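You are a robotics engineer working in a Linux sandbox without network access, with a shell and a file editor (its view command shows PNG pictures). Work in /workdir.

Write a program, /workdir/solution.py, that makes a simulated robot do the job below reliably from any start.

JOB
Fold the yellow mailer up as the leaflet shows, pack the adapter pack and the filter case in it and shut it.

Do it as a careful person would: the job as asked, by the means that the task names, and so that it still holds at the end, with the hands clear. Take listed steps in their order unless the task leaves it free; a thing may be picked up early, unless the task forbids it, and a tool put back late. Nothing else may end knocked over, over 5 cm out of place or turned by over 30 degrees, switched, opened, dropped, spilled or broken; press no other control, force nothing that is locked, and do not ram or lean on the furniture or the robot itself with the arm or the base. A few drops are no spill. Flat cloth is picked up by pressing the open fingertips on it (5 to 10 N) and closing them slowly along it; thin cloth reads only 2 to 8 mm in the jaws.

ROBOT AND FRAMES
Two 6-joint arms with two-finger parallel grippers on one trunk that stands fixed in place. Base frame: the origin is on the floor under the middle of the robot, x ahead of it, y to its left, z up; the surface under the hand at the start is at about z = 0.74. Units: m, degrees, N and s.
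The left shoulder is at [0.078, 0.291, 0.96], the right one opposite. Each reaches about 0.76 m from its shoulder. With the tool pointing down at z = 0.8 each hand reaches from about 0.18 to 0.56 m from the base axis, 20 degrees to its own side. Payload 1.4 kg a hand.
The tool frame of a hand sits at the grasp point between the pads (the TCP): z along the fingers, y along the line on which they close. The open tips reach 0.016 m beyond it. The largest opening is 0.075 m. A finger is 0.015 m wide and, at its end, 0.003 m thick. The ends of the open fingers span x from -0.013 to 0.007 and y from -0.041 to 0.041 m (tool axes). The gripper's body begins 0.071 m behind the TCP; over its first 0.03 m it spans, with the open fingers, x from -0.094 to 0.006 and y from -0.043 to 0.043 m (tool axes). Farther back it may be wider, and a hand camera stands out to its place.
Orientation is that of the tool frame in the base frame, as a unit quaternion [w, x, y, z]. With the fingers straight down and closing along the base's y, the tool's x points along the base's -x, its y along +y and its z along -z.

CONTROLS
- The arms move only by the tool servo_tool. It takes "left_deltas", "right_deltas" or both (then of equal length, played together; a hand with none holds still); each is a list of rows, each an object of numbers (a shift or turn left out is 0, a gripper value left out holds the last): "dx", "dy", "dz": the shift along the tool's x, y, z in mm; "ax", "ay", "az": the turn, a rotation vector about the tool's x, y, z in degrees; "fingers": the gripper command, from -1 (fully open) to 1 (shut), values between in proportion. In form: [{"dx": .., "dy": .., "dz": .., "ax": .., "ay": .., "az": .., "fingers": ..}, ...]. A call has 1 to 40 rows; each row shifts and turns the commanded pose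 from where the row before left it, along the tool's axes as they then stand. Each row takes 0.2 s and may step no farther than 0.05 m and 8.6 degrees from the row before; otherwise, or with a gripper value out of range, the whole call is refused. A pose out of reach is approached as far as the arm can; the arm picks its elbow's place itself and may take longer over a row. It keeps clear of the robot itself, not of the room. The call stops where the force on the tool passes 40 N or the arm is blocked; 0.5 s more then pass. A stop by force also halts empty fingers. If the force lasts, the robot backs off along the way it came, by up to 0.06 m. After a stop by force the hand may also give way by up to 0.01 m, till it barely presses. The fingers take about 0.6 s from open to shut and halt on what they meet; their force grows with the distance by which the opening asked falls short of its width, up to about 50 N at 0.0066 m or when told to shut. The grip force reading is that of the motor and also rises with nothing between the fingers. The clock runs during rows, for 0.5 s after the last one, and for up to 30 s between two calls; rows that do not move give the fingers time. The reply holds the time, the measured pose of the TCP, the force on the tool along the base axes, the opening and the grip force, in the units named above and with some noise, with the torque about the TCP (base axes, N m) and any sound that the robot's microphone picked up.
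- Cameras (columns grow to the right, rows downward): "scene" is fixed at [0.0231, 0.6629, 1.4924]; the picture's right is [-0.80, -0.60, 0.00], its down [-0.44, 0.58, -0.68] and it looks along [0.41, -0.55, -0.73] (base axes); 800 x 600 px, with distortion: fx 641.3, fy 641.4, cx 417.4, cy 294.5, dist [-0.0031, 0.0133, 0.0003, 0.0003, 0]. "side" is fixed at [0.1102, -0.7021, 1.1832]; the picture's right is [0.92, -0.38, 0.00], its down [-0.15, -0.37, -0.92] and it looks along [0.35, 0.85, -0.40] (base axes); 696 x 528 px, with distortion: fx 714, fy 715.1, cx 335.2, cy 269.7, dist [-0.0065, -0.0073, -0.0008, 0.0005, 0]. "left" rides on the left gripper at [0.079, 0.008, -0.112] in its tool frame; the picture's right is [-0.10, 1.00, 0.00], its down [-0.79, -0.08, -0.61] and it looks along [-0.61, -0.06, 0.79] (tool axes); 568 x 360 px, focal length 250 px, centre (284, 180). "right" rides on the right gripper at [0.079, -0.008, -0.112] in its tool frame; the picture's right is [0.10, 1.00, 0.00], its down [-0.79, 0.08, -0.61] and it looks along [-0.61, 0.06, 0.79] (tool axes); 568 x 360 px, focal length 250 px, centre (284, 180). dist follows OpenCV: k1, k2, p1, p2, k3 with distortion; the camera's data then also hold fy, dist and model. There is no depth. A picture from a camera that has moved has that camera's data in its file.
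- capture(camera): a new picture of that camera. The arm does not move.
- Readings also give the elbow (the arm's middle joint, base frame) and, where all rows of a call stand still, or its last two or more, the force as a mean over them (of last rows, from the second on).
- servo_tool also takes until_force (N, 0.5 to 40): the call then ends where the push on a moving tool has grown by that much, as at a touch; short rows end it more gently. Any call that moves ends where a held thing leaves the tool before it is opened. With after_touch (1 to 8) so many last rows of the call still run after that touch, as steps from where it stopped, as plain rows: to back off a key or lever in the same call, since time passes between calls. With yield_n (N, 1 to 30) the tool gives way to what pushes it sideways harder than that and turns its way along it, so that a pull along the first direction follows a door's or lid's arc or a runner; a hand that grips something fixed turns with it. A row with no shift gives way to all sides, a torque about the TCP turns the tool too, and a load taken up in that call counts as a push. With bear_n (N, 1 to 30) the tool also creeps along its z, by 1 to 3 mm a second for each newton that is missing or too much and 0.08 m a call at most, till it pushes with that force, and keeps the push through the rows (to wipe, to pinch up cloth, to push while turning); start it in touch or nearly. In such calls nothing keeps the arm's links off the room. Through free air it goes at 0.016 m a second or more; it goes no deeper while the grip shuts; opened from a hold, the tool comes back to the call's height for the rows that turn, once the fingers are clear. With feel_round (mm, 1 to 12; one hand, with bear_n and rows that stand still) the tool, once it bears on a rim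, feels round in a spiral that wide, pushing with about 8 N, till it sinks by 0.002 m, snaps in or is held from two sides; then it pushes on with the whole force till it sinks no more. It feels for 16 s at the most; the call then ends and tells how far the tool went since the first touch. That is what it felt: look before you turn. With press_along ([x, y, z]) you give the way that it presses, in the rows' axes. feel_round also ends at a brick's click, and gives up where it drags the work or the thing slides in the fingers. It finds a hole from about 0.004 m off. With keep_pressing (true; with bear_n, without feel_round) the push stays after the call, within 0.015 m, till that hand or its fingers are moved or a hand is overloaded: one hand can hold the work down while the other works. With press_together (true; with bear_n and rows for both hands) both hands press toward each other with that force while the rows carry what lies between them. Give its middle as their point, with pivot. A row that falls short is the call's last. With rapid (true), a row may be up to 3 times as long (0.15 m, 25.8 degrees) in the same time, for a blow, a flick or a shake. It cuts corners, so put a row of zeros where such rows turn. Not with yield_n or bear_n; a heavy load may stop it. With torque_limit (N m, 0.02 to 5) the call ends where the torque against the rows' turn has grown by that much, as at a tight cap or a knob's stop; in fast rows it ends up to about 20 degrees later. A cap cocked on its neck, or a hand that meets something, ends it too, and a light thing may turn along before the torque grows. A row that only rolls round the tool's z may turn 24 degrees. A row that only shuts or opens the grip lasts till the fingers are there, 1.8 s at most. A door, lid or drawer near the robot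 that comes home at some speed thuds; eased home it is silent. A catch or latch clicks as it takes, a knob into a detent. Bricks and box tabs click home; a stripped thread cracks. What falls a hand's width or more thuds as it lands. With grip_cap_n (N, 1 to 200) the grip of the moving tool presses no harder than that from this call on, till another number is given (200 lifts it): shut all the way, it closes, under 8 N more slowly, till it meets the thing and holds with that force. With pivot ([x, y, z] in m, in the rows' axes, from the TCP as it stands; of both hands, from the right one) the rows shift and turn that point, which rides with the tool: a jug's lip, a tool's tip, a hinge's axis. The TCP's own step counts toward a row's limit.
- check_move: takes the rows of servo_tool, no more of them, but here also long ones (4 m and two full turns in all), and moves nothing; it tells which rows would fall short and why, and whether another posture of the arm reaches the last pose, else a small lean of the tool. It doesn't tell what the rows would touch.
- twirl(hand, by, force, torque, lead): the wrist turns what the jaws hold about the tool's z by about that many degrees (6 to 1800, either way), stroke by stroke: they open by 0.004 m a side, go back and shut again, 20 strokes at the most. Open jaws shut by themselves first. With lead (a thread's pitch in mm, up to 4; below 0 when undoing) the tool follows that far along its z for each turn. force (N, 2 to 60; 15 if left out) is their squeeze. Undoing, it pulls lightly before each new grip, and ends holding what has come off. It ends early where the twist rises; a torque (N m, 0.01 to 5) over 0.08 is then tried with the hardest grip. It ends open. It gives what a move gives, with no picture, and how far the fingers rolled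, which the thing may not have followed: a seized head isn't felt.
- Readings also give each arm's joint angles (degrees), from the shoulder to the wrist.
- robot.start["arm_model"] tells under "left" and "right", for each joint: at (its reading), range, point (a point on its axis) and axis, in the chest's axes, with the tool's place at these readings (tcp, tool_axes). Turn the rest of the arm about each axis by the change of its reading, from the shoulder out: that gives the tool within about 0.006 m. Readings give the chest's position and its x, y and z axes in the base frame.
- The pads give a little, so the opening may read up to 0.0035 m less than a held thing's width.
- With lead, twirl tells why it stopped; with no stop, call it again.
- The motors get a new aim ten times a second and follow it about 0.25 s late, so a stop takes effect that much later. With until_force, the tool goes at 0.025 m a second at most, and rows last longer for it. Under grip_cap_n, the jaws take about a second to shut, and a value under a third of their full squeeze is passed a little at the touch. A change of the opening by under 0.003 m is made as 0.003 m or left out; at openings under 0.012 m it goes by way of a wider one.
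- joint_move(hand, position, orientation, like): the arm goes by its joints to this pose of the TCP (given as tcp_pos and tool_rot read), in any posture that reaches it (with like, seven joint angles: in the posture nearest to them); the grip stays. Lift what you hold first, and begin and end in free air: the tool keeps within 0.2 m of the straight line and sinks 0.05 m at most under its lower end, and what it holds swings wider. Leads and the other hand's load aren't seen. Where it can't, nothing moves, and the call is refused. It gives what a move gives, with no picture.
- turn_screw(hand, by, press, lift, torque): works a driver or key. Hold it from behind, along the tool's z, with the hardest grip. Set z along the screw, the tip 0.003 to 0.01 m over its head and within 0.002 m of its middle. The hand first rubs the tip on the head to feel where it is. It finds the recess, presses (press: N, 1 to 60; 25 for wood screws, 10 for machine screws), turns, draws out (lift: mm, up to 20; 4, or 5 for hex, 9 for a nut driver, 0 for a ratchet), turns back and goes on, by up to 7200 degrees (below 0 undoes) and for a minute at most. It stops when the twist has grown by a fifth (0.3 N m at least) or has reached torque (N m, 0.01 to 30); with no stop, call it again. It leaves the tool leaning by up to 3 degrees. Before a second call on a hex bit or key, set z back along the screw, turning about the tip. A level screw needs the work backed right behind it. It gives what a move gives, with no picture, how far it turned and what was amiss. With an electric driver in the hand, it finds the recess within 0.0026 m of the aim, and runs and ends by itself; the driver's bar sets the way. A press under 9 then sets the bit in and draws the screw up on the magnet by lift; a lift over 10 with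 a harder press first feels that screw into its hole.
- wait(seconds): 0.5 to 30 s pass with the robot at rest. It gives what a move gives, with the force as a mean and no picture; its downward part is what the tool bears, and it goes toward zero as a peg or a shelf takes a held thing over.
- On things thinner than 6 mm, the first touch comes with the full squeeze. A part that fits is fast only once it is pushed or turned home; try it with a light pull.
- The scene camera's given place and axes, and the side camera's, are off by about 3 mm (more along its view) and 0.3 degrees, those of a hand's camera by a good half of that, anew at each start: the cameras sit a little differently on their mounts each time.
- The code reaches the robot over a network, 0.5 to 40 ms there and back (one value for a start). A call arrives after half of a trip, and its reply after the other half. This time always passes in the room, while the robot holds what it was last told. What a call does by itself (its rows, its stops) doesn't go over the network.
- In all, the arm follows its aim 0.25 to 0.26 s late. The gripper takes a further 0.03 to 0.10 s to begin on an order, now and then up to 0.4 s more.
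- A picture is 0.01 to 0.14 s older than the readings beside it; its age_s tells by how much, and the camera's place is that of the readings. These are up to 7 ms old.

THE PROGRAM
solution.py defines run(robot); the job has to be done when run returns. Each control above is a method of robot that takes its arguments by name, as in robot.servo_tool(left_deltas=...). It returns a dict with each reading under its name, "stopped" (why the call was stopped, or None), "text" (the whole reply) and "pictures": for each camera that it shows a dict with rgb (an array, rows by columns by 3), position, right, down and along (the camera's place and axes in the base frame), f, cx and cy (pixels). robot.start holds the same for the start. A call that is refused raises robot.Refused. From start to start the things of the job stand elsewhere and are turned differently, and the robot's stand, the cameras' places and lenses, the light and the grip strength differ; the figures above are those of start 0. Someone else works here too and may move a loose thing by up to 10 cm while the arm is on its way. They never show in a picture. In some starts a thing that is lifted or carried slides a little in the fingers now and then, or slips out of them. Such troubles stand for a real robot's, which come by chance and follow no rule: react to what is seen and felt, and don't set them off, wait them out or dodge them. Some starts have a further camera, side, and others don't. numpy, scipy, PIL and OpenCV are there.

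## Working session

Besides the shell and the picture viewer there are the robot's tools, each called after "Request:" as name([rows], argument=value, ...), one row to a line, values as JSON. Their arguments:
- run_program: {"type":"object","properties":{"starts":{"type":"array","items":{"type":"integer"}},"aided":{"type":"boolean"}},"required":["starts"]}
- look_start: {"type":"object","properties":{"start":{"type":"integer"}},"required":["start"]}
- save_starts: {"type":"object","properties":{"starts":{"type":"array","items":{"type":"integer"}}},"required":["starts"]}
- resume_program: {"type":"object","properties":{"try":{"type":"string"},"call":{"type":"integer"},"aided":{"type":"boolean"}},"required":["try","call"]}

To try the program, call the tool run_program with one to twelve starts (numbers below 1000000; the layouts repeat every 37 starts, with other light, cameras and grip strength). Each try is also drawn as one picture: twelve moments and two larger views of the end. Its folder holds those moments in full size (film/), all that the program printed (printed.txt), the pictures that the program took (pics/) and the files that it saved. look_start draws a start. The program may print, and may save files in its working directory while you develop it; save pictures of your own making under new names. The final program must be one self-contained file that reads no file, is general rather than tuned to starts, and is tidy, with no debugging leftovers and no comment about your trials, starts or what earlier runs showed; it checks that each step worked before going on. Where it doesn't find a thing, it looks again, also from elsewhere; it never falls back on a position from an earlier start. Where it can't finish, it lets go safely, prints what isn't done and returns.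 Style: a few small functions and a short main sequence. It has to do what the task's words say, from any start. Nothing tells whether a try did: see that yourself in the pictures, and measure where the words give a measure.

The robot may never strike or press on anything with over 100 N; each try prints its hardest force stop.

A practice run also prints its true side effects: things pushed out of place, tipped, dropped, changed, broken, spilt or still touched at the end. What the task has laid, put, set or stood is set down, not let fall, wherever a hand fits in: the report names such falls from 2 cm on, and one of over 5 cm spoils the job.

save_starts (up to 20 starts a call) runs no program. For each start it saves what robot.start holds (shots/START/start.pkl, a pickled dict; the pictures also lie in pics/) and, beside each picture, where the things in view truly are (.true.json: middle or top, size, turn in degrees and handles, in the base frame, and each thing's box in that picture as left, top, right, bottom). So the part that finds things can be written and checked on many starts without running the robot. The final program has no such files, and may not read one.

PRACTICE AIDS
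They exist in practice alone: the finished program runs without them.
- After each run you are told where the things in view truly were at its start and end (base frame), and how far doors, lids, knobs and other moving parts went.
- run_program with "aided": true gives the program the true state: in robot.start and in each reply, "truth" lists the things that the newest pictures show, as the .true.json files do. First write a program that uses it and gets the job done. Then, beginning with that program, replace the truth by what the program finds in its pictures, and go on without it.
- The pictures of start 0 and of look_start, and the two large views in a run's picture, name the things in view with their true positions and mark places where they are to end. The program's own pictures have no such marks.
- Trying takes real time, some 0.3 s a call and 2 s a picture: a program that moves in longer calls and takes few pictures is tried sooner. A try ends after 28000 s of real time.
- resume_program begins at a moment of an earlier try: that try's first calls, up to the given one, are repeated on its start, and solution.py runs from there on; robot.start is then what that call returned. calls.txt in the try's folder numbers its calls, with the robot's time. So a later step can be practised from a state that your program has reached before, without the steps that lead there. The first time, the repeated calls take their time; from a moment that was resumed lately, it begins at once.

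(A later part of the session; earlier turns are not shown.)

Request:
run_program(starts=[29,24,35,31,1,5,15,36,14,12,9,7], aided=true)

```text
start 29: the program ran to its end; ended at 740 s after 341 calls; force stops 0; side effects: none; picture: runs/078_start29/film.png
truly, at the start (base frame, m): yellow mailer middle [0.458, 0.245, 0.741], turned -18.0 degrees; adapter pack middle [0.519, -0.089, 0.753], turned 100.0 degrees; yellow mailer inside top [0.459, 0.249, 0.743], turned -18.0 degrees; filter case middle [0.608, -0.074, 0.752], turned 100.0 degrees; yellow mailer left outer wall middle [0.344, 0.281, 0.741], turned to -0.0 degrees (shut 90.0, open 0.0); yellow mailer left wall top middle [0.312, 0.291, 0.741], turned to -0.0 degrees (shut 90.0, open 0.0); yellow mailer left inner wall middle [0.28, 0.302, 0.741], turned to -0.0 degrees (shut 90.0, open 0.0); yellow mailer left front ear middle [0.327, 0.197, 0.741], turned to -0.0 degrees (shut 90.0, open 0.0); yellow mailer left back ear middle [0.379, 0.36, 0.741], turned to 0.0 degrees (shut 90.0, open 0.0); yellow mailer front wall middle [0.431, 0.162, 0.741], turned to 0.0 degrees (shut 90.0, open 0.0); yellow mailer back wall middle [0.484, 0.328, 0.741], turned to -0.0 degrees (shut 90.0, open 0.0); yellow mailer left lid wing middle [0.416, 0.44, 0.741], turned to 0.0 degrees (shut 90.0, open 0.0); yellow mailer lid middle [0.51, 0.409, 0.741], turned to -0.0 degrees (shut 90.0, open 0.0); yellow mailer right outer wall middle [0.571, 0.208, 0.741], turned to -0.0 degrees (shut 90.0, open 0.0); yellow mailer right front ear middle [0.536, 0.13, 0.741], turned to -0.0 degrees (shut 90.0, open 0.0); yellow mailer right back ear middle [0.589, 0.293, 0.741], turned to 0.0 degrees (shut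 90.0, open 0.0)
truly, at the end (base frame, m): yellow mailer middle [0.396, 0.148, 0.741], turned -79.0 degrees; adapter pack middle [0.389, 0.184, 0.752], turned 101.0 degrees; yellow mailer inside top [0.399, 0.149, 0.743], turned -79.0 degrees; filter case middle [0.408, 0.116, 0.751], turned 101.0 degrees; yellow mailer left wall top middle [0.38, 0.232, 0.803], turned to 83.6 degrees (shut 90.0, open 0.0); yellow mailer right wall top middle [0.411, 0.065, 0.803], turned to 82.3 degrees (shut 90.0, open 0.0); yellow mailer left front ear middle [0.348, 0.226, 0.771], turned to 89.5 degrees (shut 90.0, open 0.0); yellow mailer right front ear middle [0.38, 0.059, 0.771], turned to 89.5 degrees (shut 90.0, open 0.0); yellow mailer left outer wall middle [0.379, 0.235, 0.772], turned to 89.6 degrees (shut 90.0, open 0.0); yellow mailer left lid wing middle [0.382, 0.224, 0.778], turned to 90.4 degrees (shut 90.0, open 0.0); yellow mailer right outer wall middle [0.412, 0.061, 0.772], turned to 89.6 degrees (shut 90.0, open 0.0); yellow mailer left inner wall middle [0.38, 0.228, 0.773], turned to 95.7 degrees (shut 90.0, open 0.0); yellow mailer right lid wing middle [0.41, 0.074, 0.778], turned to 93.5 degrees (shut 90.0, open 0.0); yellow mailer right inner wall middle [0.411, 0.068, 0.773], turned to 96.9 degrees (shut 90.0, open 0.0); yellow mailer left back ear middle [0.41, 0.238, 0.77], turned to 89.5 degrees (shut 90.0, open 0.0); yellow mailer right back ear middle [0.442, 0.071, 0.77], turned to 89.5 degrees (shut 90.0, open 0.0)
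truly, parts that move: yellow mailer left outer wall turns from 90 (shut) to 0 (open) degrees: -0 at the start, -0.1 to 90.4 on the way, 89.6 at the end; yellow mailer left wall top turns from 90 (shut) to 0 (open) degrees: -0 at the start, -0.5 to 98.1 on the way, 83.6 at the end; yellow mailer left inner wall turns from 90 (shut) to 0 (open) degrees: -0 at the start, -0 to 106.7 on the way, 95.7 at the end; yellow mailer left front ear turns from 90 (shut) to 0 (open) degrees: -0 at the start, -12.5 to 144.7 on the way, 89.5 at the end; yellow mailer left back ear turns from 90 (shut) to 0 (open) degrees: 0 at the start, -54.3 to 143.3 on the way, 89.5 at the end; yellow mailer front wall turns from 90 (shut) to 0 (open) degrees: 0 at the start, 0 to 140.9 on the way, 89.3 at the end; yellow mailer back wall turns from 90 (shut) to 0 (open) degrees: -0 at the start, -0.2 to 155 on the way, 91.1 at the end; yellow mailer left lid wing turns from 90 (shut) to 0 (open) degrees: 0 at the start, 0 to 151.9 on the way, 90.4 at the end
  solved 2.7 [5, 5] [464.1 240.6  71.4] [458. 245.  72.]
slide the mailer within reach x4
  solved 2.6 [5, 5] [440.1 191.9  13.3] [432. 198.  14.]
shut the lid x3
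ENDED Failed('could not shut the lid') ['job:90', 'shut:1482', 'achieve:97', 'achieve:1431']

start 24: the program ran to its end; ended at 662 s after 301 calls; force stops 0; side effects: none; picture: runs/078_start24/film.png
truly, at the start (base frame, m): yellow mailer middle [0.452, 0.284, 0.741], turned -98.0 degrees; adapter pack middle [0.433, -0.116, 0.753], turned -163.0 degrees; yellow mailer inside top [0.456, 0.284, 0.743], turned -98.0 degrees; filter case middle [0.407, -0.03, 0.752], turned -163.0 degrees; yellow mailer front wall middle [0.366, 0.297, 0.741], turned to 0.0 degrees (shut 90.0, open 0.0); yellow mailer left front ear middle [0.383, 0.406, 0.741], turned to -0.0 degrees (shut 90.0, open 0.0); yellow mailer right front ear middle [0.352, 0.188, 0.741], turned to -0.0 degrees (shut 90.0, open 0.0); yellow mailer left outer wall middle [0.469, 0.402, 0.741], turned to -0.0 degrees (shut 90.0, open 0.0); yellow mailer right outer wall middle [0.435, 0.167, 0.741], turned to -0.0 degrees (shut 90.0, open 0.0); yellow mailer left wall top middle [0.474, 0.436, 0.741], turned to 0.0 degrees (shut 90.0, open 0.0); yellow mailer right wall top middle [0.43, 0.133, 0.741], turned to 0.0 degrees (shut 90.0, open 0.0); yellow mailer left inner wall middle [0.479, 0.469, 0.741], turned to 0.0 degrees (shut 90.0, open 0.0); yellow mailer back wall middle [0.538, 0.272, 0.741], turned to -0.0 degrees (shut 90.0, open 0.0); yellow mailer left back ear middle [0.553, 0.381, 0.741], turned to 0.0 degrees (shut 90.0, open 0.0); yellow mailer right inner wall middle [0.425, 0.1, 0.741], turned to 0.0 degrees (shut 90.0, open 0.0); yellow mailer right back ear middle [0.521, 0.163, 0.741], turned to 0.0 degrees (shut 90.0, open 0.0)
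truly, at the end (base frame, m): yellow mailer middle [0.412, 0.14, 0.741], turned -81.0 degrees; adapter pack middle [0.405, 0.175, 0.752], turned 100.0 degrees; yellow mailer inside top [0.416, 0.141, 0.743], turned -81.0 degrees; filter case middle [0.417, 0.105, 0.751], turned -170.0 degrees; yellow mailer right wall top middle [0.425, 0.056, 0.803], turned to 82.9 degrees (shut 90.0, open 0.0); yellow mailer left wall top middle [0.399, 0.224, 0.803], turned to 82.4 degrees (shut 90.0, open 0.0); yellow mailer right front ear middle [0.393, 0.051, 0.771], turned to 89.5 degrees (shut 90.0, open 0.0); yellow mailer left front ear middle [0.367, 0.22, 0.771], turned to 89.5 degrees (shut 90.0, open 0.0); yellow mailer right outer wall middle [0.425, 0.053, 0.772], turned to 89.6 degrees (shut 90.0, open 0.0); yellow mailer right lid wing middle [0.424, 0.064, 0.778], turned to 89.6 degrees (shut 90.0, open 0.0); yellow mailer right inner wall middle [0.424, 0.06, 0.773], turned to 96.4 degrees (shut 90.0, open 0.0); yellow mailer left outer wall middle [0.398, 0.228, 0.772], turned to 89.6 degrees (shut 90.0, open 0.0); goods tray middle [0.42, -0.073, 0.746], turned -163.0 degrees; yellow mailer left lid wing middle [0.4, 0.217, 0.778], turned to 89.0 degrees (shut 90.0, open 0.0); yellow mailer left inner wall middle [0.399, 0.221, 0.773], turned to 96.9 degrees (shut 90.0, open 0.0); yellow mailer right back ear middle [0.455, 0.061, 0.77], turned to 89.5 degrees (shut 90.0, open 0.0)
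truly, parts that move: yellow mailer front wall turns from 90 (shut) to 0 (open) degrees: 0 at the start, 0 to 137.5 on the way, 89.2 at the end; yellow mailer left front ear turns from 90 (shut) to 0 (open) degrees: -0 at the start, -5.4 to 141.5 on the way, 89.5 at the end; yellow mailer right front ear turns from 90 (shut) to 0 (open) degrees: -0 at the start, -5.4 to 144.9 on the way, 89.5 at the end; yellow mailer left outer wall turns from 90 (shut) to 0 (open) degrees: -0 at the start, -0 to 90.4 on the way, 89.6 at the end; yellow mailer right outer wall turns from 90 (shut) to 0 (open) degrees: -0 at the start, -0 to 90.4 on the way, 89.6 at the end; yellow mailer left wall top turns from 90 (shut) to 0 (open) degrees: 0 at the start, -0.2 to 99 on the way, 82.4 at the end; yellow mailer right wall top turns from 90 (shut) to 0 (open) degrees: 0 at the start, -0.6 to 99.4 on the way, 82.9 at the end; yellow mailer left inner wall turns from 90 (shut) to 0 (open) degrees: 0 at the start, 0 to 107.8 on the way, 96.9 at the end
  solved 3.2 [5, 5] [446.5 283.8  -8.1] [452. 284.  -8.]
slide the mailer within reach x3
  solved 3.3 [5, 5] [401.7 263.5  10.4] [408. 265.  10.]

start 35: the program ran to its end; ended at 706 s after 330 calls; force stops 0; side effects: none; picture: runs/078_start35/film.png
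truly, at the start (base frame, m): yellow mailer middle [0.454, 0.049, 0.741], turned -121.0 degrees; adapter pack middle [0.544, -0.286, 0.753], turned 86.0 degrees; yellow mailer inside top [0.457, 0.047, 0.743], turned -121.0 degrees; filter case middle [0.634, -0.292, 0.752], turned 86.0 degrees; yellow mailer left front ear middle [0.436, 0.188, 0.741], turned to -0.0 degrees (shut 90.0, open 0.0); yellow mailer left inner wall middle [0.549, 0.209, 0.741], turned to 0.0 degrees (shut 90.0, open 0.0); yellow mailer front wall middle [0.379, 0.094, 0.741], turned to 0.0 degrees (shut 90.0, open 0.0); yellow mailer left wall top middle [0.532, 0.181, 0.741], turned to 0.0 degrees (shut 90.0, open 0.0); yellow mailer left outer wall middle [0.515, 0.152, 0.741], turned to -0.0 degrees (shut 90.0, open 0.0)
truly, at the end (base frame, m): yellow mailer middle [0.412, 0.141, 0.741], turned -81.0 degrees; adapter pack middle [0.406, 0.175, 0.752], turned 100.0 degrees; yellow mailer inside top [0.416, 0.142, 0.743], turned -81.0 degrees; filter case middle [0.414, 0.104, 0.751], turned 101.0 degrees; yellow mailer left wall top middle [0.398, 0.225, 0.803], turned to 84.0 degrees (shut 90.0, open 0.0); yellow mailer right wall top middle [0.425, 0.057, 0.803], turned to 82.5 degrees (shut 90.0, open 0.0); yellow mailer left front ear middle [0.367, 0.22, 0.771], turned to 89.5 degrees (shut 90.0, open 0.0); yellow mailer right front ear middle [0.394, 0.052, 0.771], turned to 89.5 degrees (shut 90.0, open 0.0); yellow mailer left outer wall middle [0.398, 0.228, 0.772], turned to 89.6 degrees (shut 90.0, open 0.0); yellow mailer left lid wing middle [0.4, 0.217, 0.778], turned to 89.0 degrees (shut 90.0, open 0.0); yellow mailer right outer wall middle [0.426, 0.054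, 0.772], turned to 89.6 degrees (shut 90.0, open 0.0); yellow mailer left inner wall middle [0.399, 0.221, 0.773], turned to 95.3 degrees (shut 90.0, open 0.0); yellow mailer right lid wing middle [0.425, 0.066, 0.778], turned to 93.3 degrees (shut 90.0, open 0.0); yellow mailer right inner wall middle [0.425, 0.061, 0.773], turned to 96.8 degrees (shut 90.0, open 0.0); yellow mailer left back ear middle [0.429, 0.23, 0.77], turned to 89.5 degrees (shut 90.0, open 0.0); yellow mailer right back ear middle [0.456, 0.062, 0.77], turned to 89.5 degrees (shut 90.0, open 0.0)
truly, parts that move: yellow mailer left front ear turns from 90 (shut) to 0 (open) degrees: -0 at the start, -18 to 144.2 on the way, 89.5 at the end; yellow mailer left inner wall turns from 90 (shut) to 0 (open) degrees: 0 at the start, 0 to 108.8 on the way, 95.3 at the end; yellow mailer front wall turns from 90 (shut) to 0 (open) degrees: 0 at the start, 0 to 142.9 on the way, 89.3 at the end; yellow mailer left wall top turns from 90 (shut) to 0 (open) degrees: 0 at the start, -0.5 to 99.2 on the way, 84 at the end; yellow mailer left outer wall turns from 90 (shut) to 0 (open) degrees: -0 at the start, -0.1 to 90.4 on the way, 89.6 at the end; yellow mailer right inner wall turns from 90 (shut) to 0 (open) degrees: 0 at the start, 0 to 111 on the way, 96.8 at the end; yellow mailer right wall top turns from 90 (shut) to 0 (open) degrees: 0 at the start, -0.5 to 99.4 on the way, 82.5 at the end; yellow mailer right back ear turns from 90 (shut) to 0 (open) degrees: 0 at the start, -56.1 to 138.1 on the way, 89.5 at the end
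  solved 1.8 [5, 5] [445.7  47.8 -31.1] [454.  49. -31.]
slide the mailer within reach x4
  solved 2.0 [5, 5] [385.3 143.2   7. ] [394. 144.   7.]
  !STOP 291 shut_lid stopped in row 4 (left hand): the held thing left the tool; the commanded pose is now the measured o
shut the lid x3
ENDED Failed('could not shut the lid') ['job:90', 'shut:1482', 'achieve:97', 'achieve:1431']

start 31: the program ran to its end; ended at 159 s after 94 calls; force stops 0; side effects: none; picture: runs/078_start31/film.png
truly, at the start (base frame, m): yellow mailer middle [0.318, 0.261, 0.741], turned -56.0 degrees; adapter pack middle [0.538, -0.079, 0.753], turned -115.0 degrees; yellow mailer inside top [0.321, 0.263, 0.743], turned -56.0 degrees; filter case middle [0.456, -0.041, 0.752], turned -115.0 degrees; yellow mailer front wall middle [0.246, 0.213, 0.741], turned to 0.0 degrees (shut 90.0, open 0.0); yellow mailer left outer wall middle [0.252, 0.36, 0.741], turned to -0.0 degrees (shut 90.0, open 0.0); yellow mailer left front ear middle [0.186, 0.305, 0.741], turned to -0.0 degrees (shut 90.0, open 0.0); yellow mailer back wall middle [0.39, 0.309, 0.741], turned to -0.0 degrees (shut 90.0, open 0.0); yellow mailer left wall top middle [0.233, 0.388, 0.741], turned to 0.0 degrees (shut 90.0, open 0.0); yellow mailer left back ear middle [0.328, 0.4, 0.741], turned to 0.0 degrees (shut 90.0, open 0.0); yellow mailer left inner wall middle [0.215, 0.416, 0.741], turned to 0.0 degrees (shut 90.0, open 0.0); yellow mailer right outer wall middle [0.384, 0.162, 0.741], turned to -0.0 degrees (shut 90.0, open 0.0); yellow mailer right front ear middle [0.307, 0.122, 0.741], turned to -0.0 degrees (shut 90.0, open 0.0); yellow mailer right back ear middle [0.45, 0.217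, 0.741], turned to 0.0 degrees (shut 90.0, open 0.0); yellow mailer right wall top middle [0.402, 0.134, 0.741], turned to 0.0 degrees (shut 90.0, open 0.0); yellow mailer lid middle [0.462, 0.356, 0.741], turned to -0.0 degrees (shut 90.0, open 0.0)
truly, at the end (base frame, m): yellow mailer middle [0.307, 0.258, 0.742], turned -61.0 degrees; adapter pack middle [0.538, -0.079, 0.753], turned -115.0 degrees; yellow mailer inside top [0.311, 0.26, 0.743], turned -61.0 degrees; filter case middle [0.456, -0.041, 0.752], turned -115.0 degrees; yellow mailer left back ear middle [0.328, 0.396, 0.742], turned to 0.1 degrees (shut 90.0, open 0.0); yellow mailer right wall top middle [0.383, 0.125, 0.742], turned to 0.1 degrees (shut 90.0, open 0.0); yellow mailer left outer wall middle [0.249, 0.362, 0.742], turned to 0.0 degrees (shut 90.0, open 0.0); yellow mailer right inner wall middle [0.399, 0.096, 0.742], turned to 0.1 degrees (shut 90.0, open 0.0); yellow mailer right outer wall middle [0.366, 0.155, 0.742], turned to 0.0 degrees (shut 90.0, open 0.0); yellow mailer right front ear middle [0.287, 0.121, 0.742], turned to 0.1 degrees (shut 90.0, open 0.0); yellow mailer left wall top middle [0.232, 0.391, 0.742], turned to 0.0 degrees (shut 90.0, open 0.0); yellow mailer left inner wall middle [0.216, 0.42, 0.742], turned to 0.0 degrees (shut 90.0, open 0.0); yellow mailer back wall middle [0.383, 0.301, 0.741], turned to 0.0 degrees (shut 90.0, open 0.0); yellow mailer left lid wing middle [0.409, 0.43, 0.742], turned to 0.0 degrees (shut 90.0, open 0.0); yellow mailer left front ear middle [0.179, 0.312, 0.742], turned to 0.0 degrees (shut 90.0, open 0.0); yellow mailer right back ear middle [0.436, 0.205, 0.742], turned to 0.1 degrees (shut 90.0, open 0.0)
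truly, parts that move: yellow mailer front wall turns from 90 (shut) to 0 (open) degrees: 0 at the start, 0 to 0.1 on the way, 0.1 at the end; yellow mailer left outer wall turns from 90 (shut) to 0 (open) degrees: -0 at the start, -0 to 0.1 on the way, 0 at the end; yellow mailer left front ear turns from 90 (shut) to 0 (open) degrees: -0 at the start, -0 to -0 on the way, 0 at the end; yellow mailer back wall turns from 90 (shut) to 0 (open) degrees: -0 at the start, -0 to -0 on the way, 0 at the end; yellow mailer left wall top turns from 90 (shut) to 0 (open) degrees: 0 at the start, 0 to 0 on the way, 0 at the end; yellow mailer left back ear turns from 90 (shut) to 0 (open) degrees: 0 at the start, 0 to 0.1 on the way, 0.1 at the end; yellow mailer left inner wall turns from 90 (shut) to 0 (open) degrees: 0 at the start, 0 to 0 on the way, 0 at the end; yellow mailer right outer wall turns from 90 (shut) to 0 (open) degrees: -0 at the start, -0 to 0.1 on the way, 0 at the end
  solved 3.3 [5, 5] [315.5 264.3  34.2] [318. 261.  34.]
slide the mailer within reach x10
ENDED Failed('could not slide the mailer within reach') ['job:90', 'lay_out:1445', 'make_room:1439', 'achieve:97', 'achieve:1431']

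start 1: the program ran to its end; ended at 654 s after 305 calls; force stops 0; side effects: none; picture: runs/078_start1/film.png
truly, at the start (base frame, m): yellow mailer middle [0.32, 0.228, 0.741], turned -113.0 degrees; adapter pack middle [0.388, -0.13, 0.753], turned -173.0 degrees; yellow mailer inside top [0.324, 0.226, 0.743], turned -113.0 degrees; filter case middle [0.376, -0.041, 0.752], turned -173.0 degrees; yellow mailer front wall middle [0.241, 0.262, 0.741], turned to 0.0 degrees (shut 90.0, open 0.0); yellow mailer left front ear middle [0.285, 0.362, 0.741], turned to -0.0 degrees (shut 90.0, open 0.0); yellow mailer left outer wall middle [0.367, 0.337, 0.741], turned to -0.0 degrees (shut 90.0, open 0.0); yellow mailer left wall top middle [0.381, 0.368, 0.741], turned to 0.0 degrees (shut 90.0, open 0.0); yellow mailer back wall middle [0.4, 0.193, 0.741], turned to -0.0 degrees (shut 90.0, open 0.0); yellow mailer right front ear middle [0.198, 0.16, 0.741], turned to -0.0 degrees (shut 90.0, open 0.0); yellow mailer left back ear middle [0.443, 0.295, 0.741], turned to 0.0 degrees (shut 90.0, open 0.0); yellow mailer right outer wall middle [0.273, 0.118, 0.741], turned to -0.0 degrees (shut 90.0, open 0.0); yellow mailer left inner wall middle [0.394, 0.399, 0.741], turned to 0.0 degrees (shut 90.0, open 0.0); yellow mailer right wall top middle [0.26, 0.087, 0.741], turned to 0.0 degrees (shut 90.0, open 0.0); yellow mailer right back ear middle [0.356, 0.093, 0.741], turned to 0.0 degrees (shut 90.0, open 0.0); yellow mailer right inner wall middle [0.247, 0.057, 0.741], turned to 0.0 degrees (shut 90.0, open 0.0)
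truly, at the end (base frame, m): yellow mailer middle [0.414, 0.136, 0.741], turned -81.0 degrees; adapter pack middle [0.402, 0.173, 0.752], turned 101.0 degrees; yellow mailer inside top [0.418, 0.136, 0.743], turned -81.0 degrees; filter case middle [0.416, 0.102, 0.751], turned -171.0 degrees; yellow mailer left wall top middle [0.4, 0.22, 0.803], turned to 82.8 degrees (shut 90.0, open 0.0); yellow mailer right wall top middle [0.427, 0.051, 0.803], turned to 82.4 degrees (shut 90.0, open 0.0); yellow mailer right front ear middle [0.396, 0.046, 0.771], turned to 89.5 degrees (shut 90.0, open 0.0); yellow mailer left front ear middle [0.369, 0.214, 0.771], turned to 89.5 degrees (shut 90.0, open 0.0); goods tray middle [0.382, -0.086, 0.746], turned -173.0 degrees; yellow mailer left outer wall middle [0.4, 0.223, 0.772], turned to 89.6 degrees (shut 90.0, open 0.0); yellow mailer right outer wall middle [0.428, 0.048, 0.772], turned to 89.6 degrees (shut 90.0, open 0.0); yellow mailer left lid wing middle [0.402, 0.212, 0.778], turned to 89.0 degrees (shut 90.0, open 0.0); yellow mailer right lid wing middle [0.427, 0.06, 0.778], turned to 90.2 degrees (shut 90.0, open 0.0); yellow mailer left inner wall middle [0.401, 0.216, 0.773], turned to 96.5 degrees (shut 90.0, open 0.0); yellow mailer right inner wall middle [0.427, 0.055, 0.773], turned to 96.9 degrees (shut 90.0, open 0.0); yellow mailer left back ear middle [0.431, 0.224, 0.77], turned to 89.5 degrees (shut 90.0, open 0.0)
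truly, parts that move: yellow mailer front wall turns from 90 (shut) to 0 (open) degrees: 0 at the start, 0 to 141.2 on the way, 89.2 at the end; yellow mailer left front ear turns from 90 (shut) to 0 (open) degrees: -0 at the start, -13 to 141.1 on the way, 89.5 at the end; yellow mailer left outer wall turns from 90 (shut) to 0 (open) degrees: -0 at the start, -0 to 90.4 on the way, 89.6 at the end; yellow mailer left wall top turns from 90 (shut) to 0 (open) degrees: 0 at the start, -0.5 to 99.4 on the way, 82.8 at the end; yellow mailer back wall turns from 90 (shut) to 0 (open) degrees: -0 at the start, -0.2 to 155.3 on the way, 91.2 at the end; yellow mailer right front ear turns from 90 (shut) to 0 (open) degrees: -0 at the start, -13 to 142.5 on the way, 89.5 at the end; yellow mailer left back ear turns from 90 (shut) to 0 (open) degrees: 0 at the start, -55.5 to 144.1 on the way, 89.5 at the end; yellow mailer right outer wall turns from 90 (shut) to 0 (open) degrees: -0 at the start, -0.2 to 90.4 on the way, 89.6 at the end
  solved 3.5 [5, 5] [315.6 230.7 -23.6] [320. 228. -23.]
slide the mailer within reach x5
  solved 2.8 [5, 5] [380.9 254.2  11.8] [386. 250.  12.]

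start 5: the program ran to its end; ended at 684 s after 317 calls; force stops 0; side effects: none; picture: runs/078_start5/film.png
truly, at the start (base frame, m): yellow mailer middle [0.488, 0.282, 0.741], turned -80.0 degrees; adapter pack middle [0.527, -0.118, 0.753], turned 108.0 degrees; yellow mailer inside top [0.492, 0.283, 0.743], turned -80.0 degrees; filter case middle [0.612, -0.089, 0.752], turned 108.0 degrees; yellow mailer front wall middle [0.402, 0.267, 0.741], turned to 0.0 degrees (shut 90.0, open 0.0); yellow mailer right front ear middle [0.422, 0.159, 0.741], turned to -0.0 degrees (shut 90.0, open 0.0); yellow mailer left front ear middle [0.385, 0.376, 0.741], turned to -0.0 degrees (shut 90.0, open 0.0); yellow mailer right outer wall middle [0.508, 0.165, 0.741], turned to -0.0 degrees (shut 90.0, open 0.0); yellow mailer left outer wall middle [0.467, 0.399, 0.741], turned to -0.0 degrees (shut 90.0, open 0.0); yellow mailer right wall top middle [0.514, 0.131, 0.741], turned to 0.0 degrees (shut 90.0, open 0.0); yellow mailer left wall top middle [0.462, 0.433, 0.741], turned to 0.0 degrees (shut 90.0, open 0.0); yellow mailer right inner wall middle [0.519, 0.098, 0.741], turned to 0.0 degrees (shut 90.0, open 0.0); yellow mailer left inner wall middle [0.456, 0.465, 0.741], turned to 0.0 degrees (shut 90.0, open 0.0); yellow mailer back wall middle [0.574, 0.297, 0.741], turned to -0.0 degrees (shut 90.0, open 0.0); yellow mailer right back ear middle [0.591, 0.188, 0.741], turned to 0.0 degrees (shut 90.0, open 0.0); yellow mailer left back ear middle [0.553, 0.405, 0.741], turned to 0.0 degrees (shut 90.0, open 0.0)
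truly, at the end (base frame, m): yellow mailer middle [0.407, 0.152, 0.741], turned -76.0 degrees; adapter pack middle [0.394, 0.189, 0.752], turned 106.0 degrees; yellow mailer inside top [0.411, 0.153, 0.743], turned -76.0 degrees; filter case middle [0.412, 0.118, 0.751], turned 105.0 degrees; yellow mailer left wall top middle [0.386, 0.235, 0.802], turned to 94.7 degrees (shut 90.0, open 0.0); yellow mailer right wall top middle [0.428, 0.07, 0.803], turned to 82.1 degrees (shut 90.0, open 0.0); yellow mailer left front ear middle [0.355, 0.227, 0.771], turned to 89.5 degrees (shut 90.0, open 0.0); yellow mailer right front ear middle [0.397, 0.062, 0.771], turned to 89.5 degrees (shut 90.0, open 0.0); yellow mailer left outer wall middle [0.385, 0.238, 0.772], turned to 89.6 degrees (shut 90.0, open 0.0); yellow mailer left lid wing middle [0.389, 0.228, 0.778], turned to 88.1 degrees (shut 90.0, open 0.0); yellow mailer left inner wall middle [0.387, 0.231, 0.772], turned to 85.4 degrees (shut 90.0, open 0.0); yellow mailer right outer wall middle [0.429, 0.066, 0.772], turned to 89.6 degrees (shut 90.0, open 0.0); yellow mailer right lid wing middle [0.427, 0.077, 0.778], turned to 89.0 degrees (shut 90.0, open 0.0); yellow mailer right inner wall middle [0.427, 0.073, 0.773], turned to 97.2 degrees (shut 90.0, open 0.0); yellow mailer left back ear middle [0.416, 0.242, 0.77], turned to 89.5 degrees (shut 90.0, open 0.0); yellow mailer right back ear middle [0.458, 0.077, 0.77], turned to 89.5 degrees (shut 90.0, open 0.0)
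truly, parts that move: yellow mailer front wall turns from 90 (shut) to 0 (open) degrees: 0 at the start, 0 to 139.6 on the way, 89.2 at the end; yellow mailer right front ear turns from 90 (shut) to 0 (open) degrees: -0 at the start, -9.7 to 143.7 on the way, 89.5 at the end; yellow mailer left front ear turns from 90 (shut) to 0 (open) degrees: -0 at the start, -9.7 to 144 on the way, 89.5 at the end; yellow mailer right outer wall turns from 90 (shut) to 0 (open) degrees: -0 at the start, -0.1 to 90.4 on the way, 89.6 at the end; yellow mailer left outer wall turns from 90 (shut) to 0 (open) degrees: -0 at the start, -0 to 90.4 on the way, 89.6 at the end; yellow mailer right wall top turns from 90 (shut) to 0 (open) degrees: 0 at the start, -0.7 to 98.2 on the way, 82.1 at the end; yellow mailer left wall top turns from 90 (shut) to 0 (open) degrees: 0 at the start, -0.4 to 99 on the way, 94.7 at the end; yellow mailer right inner wall turns from 90 (shut) to 0 (open) degrees: 0 at the start, 0 to 105.8 on the way, 97.2 at the end
  solved 3.5 [5, 5] [483.6 284.7  10.1] [488. 282.  10.]
slide the mailer within reach x2
  solved 2.2 [5, 5] [390.7 155.4  14.1] [395. 151.  14.]
  !STOP 278 shut_lid stopped in row 4 (left hand): the held thing left the tool; the commanded pose is now the measured o
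shut the lid x3
ENDED Failed('could not shut the lid') ['job:90', 'shut:1482', 'achieve:97', 'achieve:1431']

start 15: the program ran to its end; ended at 13 s after 13 calls; force stops 0; side effects: none; picture: runs/078_start15/film.png
truly, at the start (base frame, m): yellow mailer middle [0.417, 0.052, 0.741], turned -146.0 degrees; adapter pack middle [0.485, -0.379, 0.753], turned -107.0 degrees; yellow mailer inside top [0.419, 0.048, 0.743], turned -146.0 degrees; filter case middle [0.399, -0.352, 0.752], turned -107.0 degrees; yellow mailer left front ear middle [0.461, 0.184, 0.741], turned to -0.0 degrees (shut 90.0, open 0.0); goods tray middle [0.442, -0.366, 0.746], turned -107.0 degrees; yellow mailer front wall middle [0.369, 0.124, 0.741], turned to 0.0 degrees (shut 90.0, open 0.0); yellow mailer right front ear middle [0.278, 0.062, 0.741], turned to -0.0 degrees (shut 90.0, open 0.0); yellow mailer left outer wall middle [0.516, 0.118, 0.741], turned to -0.0 degrees (shut 90.0, open 0.0); yellow mailer left wall top middle [0.544, 0.137, 0.741], turned to 0.0 degrees (shut 90.0, open 0.0); yellow mailer left inner wall middle [0.572, 0.155, 0.741], turned to 0.0 degrees (shut 90.0, open 0.0)
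truly, at the end (base frame, m): yellow mailer middle [0.417, 0.052, 0.741], turned -146.0 degrees; adapter pack middle [0.485, -0.379, 0.753], turned -107.0 degrees; yellow mailer inside top [0.419, 0.048, 0.743], turned -146.0 degrees; filter case middle [0.399, -0.352, 0.752], turned -107.0 degrees; goods tray middle [0.442, -0.366, 0.746], turned -107.0 degrees; yellow mailer left front ear middle [0.461, 0.184, 0.741], turned to -0.0 degrees (shut 90.0, open 0.0); yellow mailer right lid wing middle [0.431, -0.148, 0.741], turned to 0.0 degrees (shut 90.0, open 0.0); yellow mailer front wall middle [0.369, 0.124, 0.741], turned to 0.0 degrees (shut 90.0, open 0.0); yellow mailer right back ear middle [0.374, -0.081, 0.741], turned to 0.0 degrees (shut 90.0, open 0.0); yellow mailer tuck flap middle [0.559, -0.16, 0.741], turned to -0.0 degrees (shut 90.0, open 0.0); yellow mailer right front ear middle [0.278, 0.062, 0.741], turned to -0.0 degrees (shut 90.0, open 0.0); yellow mailer left outer wall middle [0.516, 0.118, 0.741], turned to -0.0 degrees (shut 90.0, open 0.0); yellow mailer left wall top middle [0.544, 0.137, 0.741], turned to 0.0 degrees (shut 90.0, open 0.0); yellow mailer right inner wall middle [0.263, -0.052, 0.741], turned to -0.0 degrees (shut 90.0, open 0.0); yellow mailer left inner wall middle [0.572, 0.155, 0.741], turned to 0.0 degrees (shut 90.0, open 0.0); yellow mailer lid middle [0.513, -0.092, 0.741], turned to -0.0 degrees (shut 90.0, open 0.0)
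truly, parts that move: yellow mailer left front ear turns from 90 (shut) to 0 (open) degrees: -0 at the start, -0 to -0 on the way, -0 at the end; yellow mailer front wall turns from 90 (shut) to 0 (open) degrees: 0 at the start, 0 to 0 on the way, 0 at the end; yellow mailer right front ear turns from 90 (shut) to 0 (open) degrees: -0 at the start, -0 to -0 on the way, -0 at the end; yellow mailer left outer wall turns from 90 (shut) to 0 (open) degrees: -0 at the start, -0 to -0 on the way, -0 at the end; yellow mailer left wall top turns from 90 (shut) to 0 (open) degrees: 0 at the start, 0 to 0 on the way, 0 at the end; yellow mailer left inner wall turns from 90 (shut) to 0 (open) degrees: 0 at the start, 0 to 0 on the way, 0 at the end; yellow mailer right lid wing turns from 90 (shut) to 0 (open) degrees: 0 at the start, 0 to 0 on the way, 0 at the end; yellow mailer right back ear turns from 90 (shut) to 0 (open) degrees: 0 at the start, 0 to 0 on the way, 0 at the end
ENDED Failed('the blank is not to be found') ['job:90', 'lay_out:1443', 'find_blank:699']

start 36: the program ran to its end; ended at 646 s after 296 calls; force stops 0; side effects: none; picture: runs/078_start36/film.png
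truly, at the start (base frame, m): yellow mailer middle [0.461, 0.185, 0.741], turned -36.0 degrees; adapter pack middle [0.42, -0.226, 0.753], turned 169.0 degrees; yellow mailer inside top [0.463, 0.188, 0.743], turned -36.0 degrees; filter case middle [0.438, -0.137, 0.752], turned 169.0 degrees; yellow mailer left front ear middle [0.322, 0.179, 0.741], turned to -0.0 degrees (shut 90.0, open 0.0); yellow mailer left outer wall middle [0.364, 0.254, 0.741], turned to -0.0 degrees (shut 90.0, open 0.0); yellow mailer left wall top middle [0.337, 0.274, 0.741], turned to -0.0 degrees (shut 90.0, open 0.0); yellow mailer left inner wall middle [0.309, 0.293, 0.741], turned to 0.0 degrees (shut 90.0, open 0.0); yellow mailer front wall middle [0.41, 0.114, 0.741], turned to 0.0 degrees (shut 90.0, open 0.0); yellow mailer left back ear middle [0.421, 0.318, 0.741], turned to 0.0 degrees (shut 90.0, open 0.0); yellow mailer back wall middle [0.512, 0.256, 0.741], turned to -0.0 degrees (shut 90.0, open 0.0); yellow mailer left lid wing middle [0.481, 0.384, 0.741], turned to 0.0 degrees (shut 90.0, open 0.0); yellow mailer right front ear middle [0.5, 0.051, 0.741], turned to -0.0 degrees (shut 90.0, open 0.0); yellow mailer right outer wall middle [0.558, 0.116, 0.741], turned to -0.0 degrees (shut 90.0, open 0.0); yellow mailer lid middle [0.561, 0.325, 0.741], turned to -0.0 degrees (shut 90.0, open 0.0); yellow mailer right back ear middle [0.6, 0.191, 0.741], turned to 0.0 degrees (shut 90.0, open 0.0)
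truly, at the end (base frame, m): yellow mailer middle [0.416, 0.146, 0.741], turned -83.0 degrees; adapter pack middle [0.409, 0.181, 0.752], turned 98.0 degrees; yellow mailer inside top [0.42, 0.147, 0.743], turned -83.0 degrees; filter case middle [0.419, 0.11, 0.751], turned -172.0 degrees; yellow mailer left wall top middle [0.405, 0.231, 0.803], turned to 83.5 degrees (shut 90.0, open 0.0); yellow mailer right wall top middle [0.427, 0.062, 0.803], turned to 82.5 degrees (shut 90.0, open 0.0); yellow mailer left front ear middle [0.373, 0.226, 0.771], turned to 89.5 degrees (shut 90.0, open 0.0); yellow mailer right front ear middle [0.396, 0.058, 0.771], turned to 89.5 degrees (shut 90.0, open 0.0); yellow mailer left outer wall middle [0.404, 0.234, 0.772], turned to 89.6 degrees (shut 90.0, open 0.0); yellow mailer left lid wing middle [0.407, 0.223, 0.778], turned to 89.0 degrees (shut 90.0, open 0.0); yellow mailer left inner wall middle [0.405, 0.227, 0.773], turned to 95.8 degrees (shut 90.0, open 0.0); yellow mailer right outer wall middle [0.428, 0.058, 0.772], turned to 89.6 degrees (shut 90.0, open 0.0); yellow mailer right lid wing middle [0.427, 0.071, 0.778], turned to 93.2 degrees (shut 90.0, open 0.0); yellow mailer right inner wall middle [0.427, 0.066, 0.773], turned to 96.8 degrees (shut 90.0, open 0.0); yellow mailer left back ear middle [0.436, 0.235, 0.77], turned to 89.5 degrees (shut 90.0, open 0.0); yellow mailer right back ear middle [0.458, 0.066, 0.77], turned to 89.5 degrees (shut 90.0, open 0.0)
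truly, parts that move: yellow mailer left front ear turns from 90 (shut) to 0 (open) degrees: -0 at the start, -11.9 to 144.7 on the way, 89.5 at the end; yellow mailer left outer wall turns from 90 (shut) to 0 (open) degrees: -0 at the start, -0 to 90.4 on the way, 89.6 at the end; yellow mailer left wall top turns from 90 (shut) to 0 (open) degrees: -0 at the start, -0.5 to 99.1 on the way, 83.5 at the end; yellow mailer left inner wall turns from 90 (shut) to 0 (open) degrees: 0 at the start, 0 to 106.5 on the way, 95.8 at the end; yellow mailer front wall turns from 90 (shut) to 0 (open) degrees: 0 at the start, 0 to 140.6 on the way, 89.4 at the end; yellow mailer left back ear turns from 90 (shut) to 0 (open) degrees: 0 at the start, -55.8 to 142.7 on the way, 89.5 at the end; yellow mailer back wall turns from 90 (shut) to 0 (open) degrees: -0 at the start, -0.4 to 155.4 on the way, 91 at the end; yellow mailer left lid wing turns from 90 (shut) to 0 (open) degrees: 0 at the start, 0 to 144.2 on the way, 89 at the end
  solved 1.6 [5, 5] [459.6 180.   53.7] [461. 185.  54.]
slide the mailer within reach x5
  solved 2.2 [5, 5] [396.7 146.4   8.4] [401. 151.   9.]

start 14: the program ran to its end; ended at 870 s after 404 calls; force stops 0; side effects: none; picture: runs/078_start14/film.png
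truly, at the start (base frame, m): yellow mailer middle [0.306, 0.061, 0.741], turned -64.0 degrees; adapter pack middle [0.251, -0.255, 0.753], turned 80.0 degrees; yellow mailer inside top [0.31, 0.063, 0.743], turned -64.0 degrees; filter case middle [0.34, -0.271, 0.752], turned 80.0 degrees; goods tray middle [0.295, -0.263, 0.746], turned 80.0 degrees; yellow mailer front wall middle [0.228, 0.023, 0.741], turned to 0.0 degrees (shut 90.0, open 0.0); yellow mailer left front ear middle [0.181, 0.122, 0.741], turned to -0.0 degrees (shut 90.0, open 0.0); yellow mailer left outer wall middle [0.254, 0.168, 0.741], turned to -0.0 degrees (shut 90.0, open 0.0); yellow mailer back wall middle [0.384, 0.099, 0.741], turned to -0.0 degrees (shut 90.0, open 0.0); yellow mailer right front ear middle [0.278, -0.075, 0.741], turned to -0.0 degrees (shut 90.0, open 0.0); yellow mailer left wall top middle [0.239, 0.198, 0.741], turned to 0.0 degrees (shut 90.0, open 0.0); yellow mailer right outer wall middle [0.359, -0.046, 0.741], turned to -0.0 degrees (shut 90.0, open 0.0); yellow mailer left back ear middle [0.334, 0.197, 0.741], turned to 0.0 degrees (shut 90.0, open 0.0); yellow mailer right inner wall middle [0.388, -0.106, 0.741], turned to 0.0 degrees (shut 90.0, open 0.0); yellow mailer left inner wall middle [0.224, 0.228, 0.741], turned to 0.0 degrees (shut 90.0, open 0.0); yellow mailer right wall top middle [0.374, -0.076, 0.741], turned to 0.0 degrees (shut 90.0, open 0.0)
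truly, at the end (base frame, m): yellow mailer middle [0.41, 0.144, 0.741], turned -79.0 degrees; adapter pack middle [0.406, 0.18, 0.752], turned 101.0 degrees; yellow mailer inside top [0.414, 0.145, 0.743], turned -79.0 degrees; filter case middle [0.421, 0.11, 0.751], turned 11.0 degrees; yellow mailer left wall top middle [0.394, 0.228, 0.803], turned to 83.4 degrees (shut 90.0, open 0.0); yellow mailer right wall top middle [0.426, 0.06, 0.803], turned to 82.6 degrees (shut 90.0, open 0.0); yellow mailer left front ear middle [0.363, 0.222, 0.771], turned to 89.5 degrees (shut 90.0, open 0.0); yellow mailer left outer wall middle [0.394, 0.231, 0.772], turned to 89.6 degrees (shut 90.0, open 0.0); yellow mailer right front ear middle [0.395, 0.054, 0.771], turned to 89.5 degrees (shut 90.0, open 0.0); yellow mailer left lid wing middle [0.396, 0.219, 0.778], turned to 93.1 degrees (shut 90.0, open 0.0); yellow mailer left inner wall middle [0.395, 0.224, 0.773], turned to 95.9 degrees (shut 90.0, open 0.0); yellow mailer right outer wall middle [0.426, 0.057, 0.772], turned to 89.6 degrees (shut 90.0, open 0.0); yellow mailer right lid wing middle [0.425, 0.07, 0.778], turned to 93.7 degrees (shut 90.0, open 0.0); yellow mailer right inner wall middle [0.425, 0.064, 0.773], turned to 96.7 degrees (shut 90.0, open 0.0); yellow mailer left back ear middle [0.425, 0.233, 0.77], turned to 89.5 degrees (shut 90.0, open 0.0); yellow mailer right back ear middle [0.456, 0.066, 0.77], turned to 89.5 degrees (shut 90.0, open 0.0)
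truly, parts that move: yellow mailer front wall turns from 90 (shut) to 0 (open) degrees: 0 at the start, 0 to 140.3 on the way, 89.2 at the end; yellow mailer left front ear turns from 90 (shut) to 0 (open) degrees: -0 at the start, -11.2 to 146.1 on the way, 89.5 at the end; yellow mailer left outer wall turns from 90 (shut) to 0 (open) degrees: -0 at the start, -0.1 to 90.4 on the way, 89.6 at the end; yellow mailer back wall turns from 90 (shut) to 0 (open) degrees: -0 at the start, -0.2 to 154 on the way, 91.2 at the end; yellow mailer right front ear turns from 90 (shut) to 0 (open) degrees: -0 at the start, -11.2 to 139.9 on the way, 89.5 at the end; yellow mailer left wall top turns from 90 (shut) to 0 (open) degrees: 0 at the start, -0.5 to 98.4 on the way, 83.4 at the end; yellow mailer right outer wall turns from 90 (shut) to 0 (open) degrees: -0 at the start, -0.1 to 90.4 on the way, 89.6 at the end; yellow mailer left back ear turns from 90 (shut) to 0 (open) degrees: 0 at the start, -51.3 to 143.8 on the way, 89.5 at the end
uld meet the robot's body; short by 0.011 m and 1.0 degrees)
  !KEY 119 fold_front_wall left  ow 1: the arm would meet the robot's body; short by 0.022 m and 1.0 degrees)
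  !KEY 120 fold_front_wall left  ow 1: the arm would meet the robot's body; short by 0.033 m and 2.0 degrees)
  !KEY 121 fold_front_wall left  ow 1: the arm would meet the robot's body; short by 0.042 m and 2.0 degrees)
  !KEY 122 fold_front_wall left  ow 1: the arm would meet the robot's body; short by 0.05 m and 2.0 degrees)
  !KEY 130 fold_front_wall left  ow 9: the arm would meet the robot's body; short by 0.005 m and 2.0 degrees)
  !KEY 134 fold_front_wall left  ow 1: the arm would meet the robot's body; short by 0.015 m and 0.0 degrees)
  !KEY 135 fold_front_wall left  ow 1: the arm would meet the robot's body; short by 0.03 m and 0.0 degrees)
  !KEY 136 fold_front_wall left  ow 1: the arm would meet the robot's body; short by 0.039 m and 0.0 degrees)
  !KEY 137 fold_front_wall left  ow 1: the arm would meet the robot's body; short by 0.049 m and 0.0 degrees)
  !KEY 148 fold_front_wall left  ow 1: the arm would meet the robot's body; short by 0.01 m and 0.0 degrees)
  !KEY 149 fold_front_wall left  ow 1: the arm would meet the robot's body; short by 0.025 m and 0.0 degrees)
  !KEY 150 fold_front_wall left  ow 1: the arm would meet the robot's body; short by 0.034 m and 0.0 degrees)
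  !KEY 158 fold_front_wall left  ow 9: the arm would meet the robot's body; short by 0.005 m and 2.0 degrees)
  !KEY 162 fold_front_wall left  ow 1: the arm would meet the robot's body; short by 0.015 m and 0.0 degrees)
  !KEY 163 fold_front_wall left  ow 1: the arm would meet the robot's body; short by 0.03 m and 0.0 degrees)
  !KEY 164 fold_front_wall left  ow 1: the arm would meet the robot's body; short by 0.039 m and 0.0 degrees)
  !KEY 165 fold_front_wall left  ow 1: the arm would meet the robot's body; short by 0.047 m and 0.0 degrees)
  !KEY 173 fold_front_wall left  ow 9: the arm would meet the robot's body; short by 0.005 m and 2.0 degrees)
  !KEY 174 fold_front_wall left  ow 1: the arm would meet the robot's body; short by 0.003 m and 1.0 degrees)
  !KEY 178 fold_front_wall left  ow 1: the arm would meet the robot's body; short by 0.014 m and 0.0 degrees)
  !KEY 179 fold_front_wall left  ow 1: the arm would meet the robot's body; short by 0.029 m and 0.0 degrees)
  !KEY 180 fold_front_wall left  ow 1: the arm would meet the robot's body; short by 0.038 m and 0.0 degrees)
fold the front wall x8

start 12: the program ran to its end; ended at 619 s after 286 calls; force stops 0; side effects: none; picture: runs/078_start12/film.png
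truly, at the start (base frame, m): yellow mailer middle [0.411, 0.013, 0.741], turned -83.0 degrees; adapter pack middle [0.29, -0.295, 0.753], turned 73.0 degrees; yellow mailer inside top [0.415, 0.013, 0.743], turned -83.0 degrees; filter case middle [0.376, -0.321, 0.752], turned 73.0 degrees; goods tray middle [0.333, -0.308, 0.746], turned 73.0 degrees; yellow mailer right inner wall middle [0.433, -0.172, 0.741], turned to 0.0 degrees (shut 90.0, open 0.0); yellow mailer left inner wall middle [0.388, 0.198, 0.741], turned to 0.0 degrees (shut 90.0, open 0.0); yellow mailer right wall top middle [0.429, -0.139, 0.741], turned to 0.0 degrees (shut 90.0, open 0.0); yellow mailer right front ear middle [0.339, -0.107, 0.741], turned to -0.0 degrees (shut 90.0, open 0.0); yellow mailer left wall top middle [0.392, 0.164, 0.741], turned to 0.0 degrees (shut 90.0, open 0.0); yellow mailer right outer wall middle [0.425, -0.105, 0.741], turned to -0.0 degrees (shut 90.0, open 0.0); yellow mailer left outer wall middle [0.396, 0.131, 0.741], turned to -0.0 degrees (shut 90.0, open 0.0); yellow mailer left front ear middle [0.312, 0.111, 0.741], turned to -0.0 degrees (shut 90.0, open 0.0); teal t-shirt middle [0.619, -0.482, 0.79], its own corners (two of the hem, then the upper outer ends) [[0.576, -0.58, 0.746], [0.594, -0.548, 0.745], [0.659, -0.579, 0.775], [0.644, -0.578, 0.748]], the middle of its top edge [0.64, -0.423, 0.823], 12% lying open; yellow mailer right back ear middle [0.509, -0.086, 0.741], turned to 0.0 degrees (shut 90.0, open 0.0); yellow mailer left back ear middle [0.482, 0.132, 0.741], turned to 0.0 degrees (shut 90.0, open 0.0)
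truly, at the end (base frame, m): yellow mailer middle [0.418, 0.132, 0.741], turned -80.0 degrees; adapter pack middle [0.41, 0.168, 0.752], turned 102.0 degrees; yellow mailer inside top [0.422, 0.132, 0.743], turned -80.0 degrees; filter case middle [0.42, 0.097, 0.751], turned 101.0 degrees; yellow mailer left wall top middle [0.402, 0.215, 0.803], turned to 83.6 degrees (shut 90.0, open 0.0); yellow mailer right wall top middle [0.433, 0.048, 0.803], turned to 81.9 degrees (shut 90.0, open 0.0); yellow mailer left front ear middle [0.371, 0.21, 0.771], turned to 89.5 degrees (shut 90.0, open 0.0); yellow mailer right front ear middle [0.402, 0.042, 0.771], turned to 89.5 degrees (shut 90.0, open 0.0); yellow mailer left outer wall middle [0.402, 0.219, 0.772], turned to 89.6 degrees (shut 90.0, open 0.0); yellow mailer right outer wall middle [0.434, 0.045, 0.772], turned to 89.6 degrees (shut 90.0, open 0.0); yellow mailer left lid wing middle [0.405, 0.206, 0.778], turned to 94.3 degrees (shut 90.0, open 0.0); yellow mailer right lid wing middle [0.432, 0.057, 0.778], turned to 91.3 degrees (shut 90.0, open 0.0); yellow mailer left inner wall middle [0.403, 0.212, 0.773], turned to 95.7 degrees (shut 90.0, open 0.0); yellow mailer right inner wall middle [0.432, 0.052, 0.773], turned to 97.4 degrees (shut 90.0, open 0.0); yellow mailer left back ear middle [0.433, 0.221, 0.77], turned to 89.5 degrees (shut 90.0, open 0.0); yellow mailer right back ear middle [0.463, 0.054, 0.77], turned to 89.5 degrees (shut 90.0, open 0.0)
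truly, parts that move: yellow mailer right inner wall turns from 90 (shut) to 0 (open) degrees: 0 at the start, 0 to 110.1 on the way, 97.4 at the end; yellow mailer left inner wall turns from 90 (shut) to 0 (open) degrees: 0 at the start, 0 to 109.7 on the way, 95.7 at the end; yellow mailer right wall top turns from 90 (shut) to 0 (open) degrees: 0 at the start, -0.6 to 99.4 on the way, 81.9 at the end; yellow mailer right front ear turns from 90 (shut) to 0 (open) degrees: -0 at the start, -11.6 to 144 on the way, 89.5 at the end; yellow mailer left wall top turns from 90 (shut) to 0 (open) degrees: 0 at the start, -0.4 to 99.1 on the way, 83.6 at the end; yellow mailer right outer wall turns from 90 (shut) to 0 (open) degrees: -0 at the start, -0 to 90.4 on the way, 89.6 at the end; yellow mailer left outer wall turns from 90 (shut) to 0 (open) degrees: -0 at the start, -0 to 90.4 on the way, 89.6 at the end; yellow mailer left front ear turns from 90 (shut) to 0 (open) degrees: -0 at the start, -11.6 to 144.1 on the way, 89.5 at the end
  solved 2.6 [4, 5] [410.1  10.2   6.8] [411.  13.   7.]
slide the mailer within reach x2
  solved 2.8 [5, 5] [397.7 126.    8.5] [399. 126.   8.]

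start 9: the program ran to its end; ended at 664 s after 307 calls; force stops 1, the hardest at 40 N; side effects: none; picture: runs/078_start9/film.png
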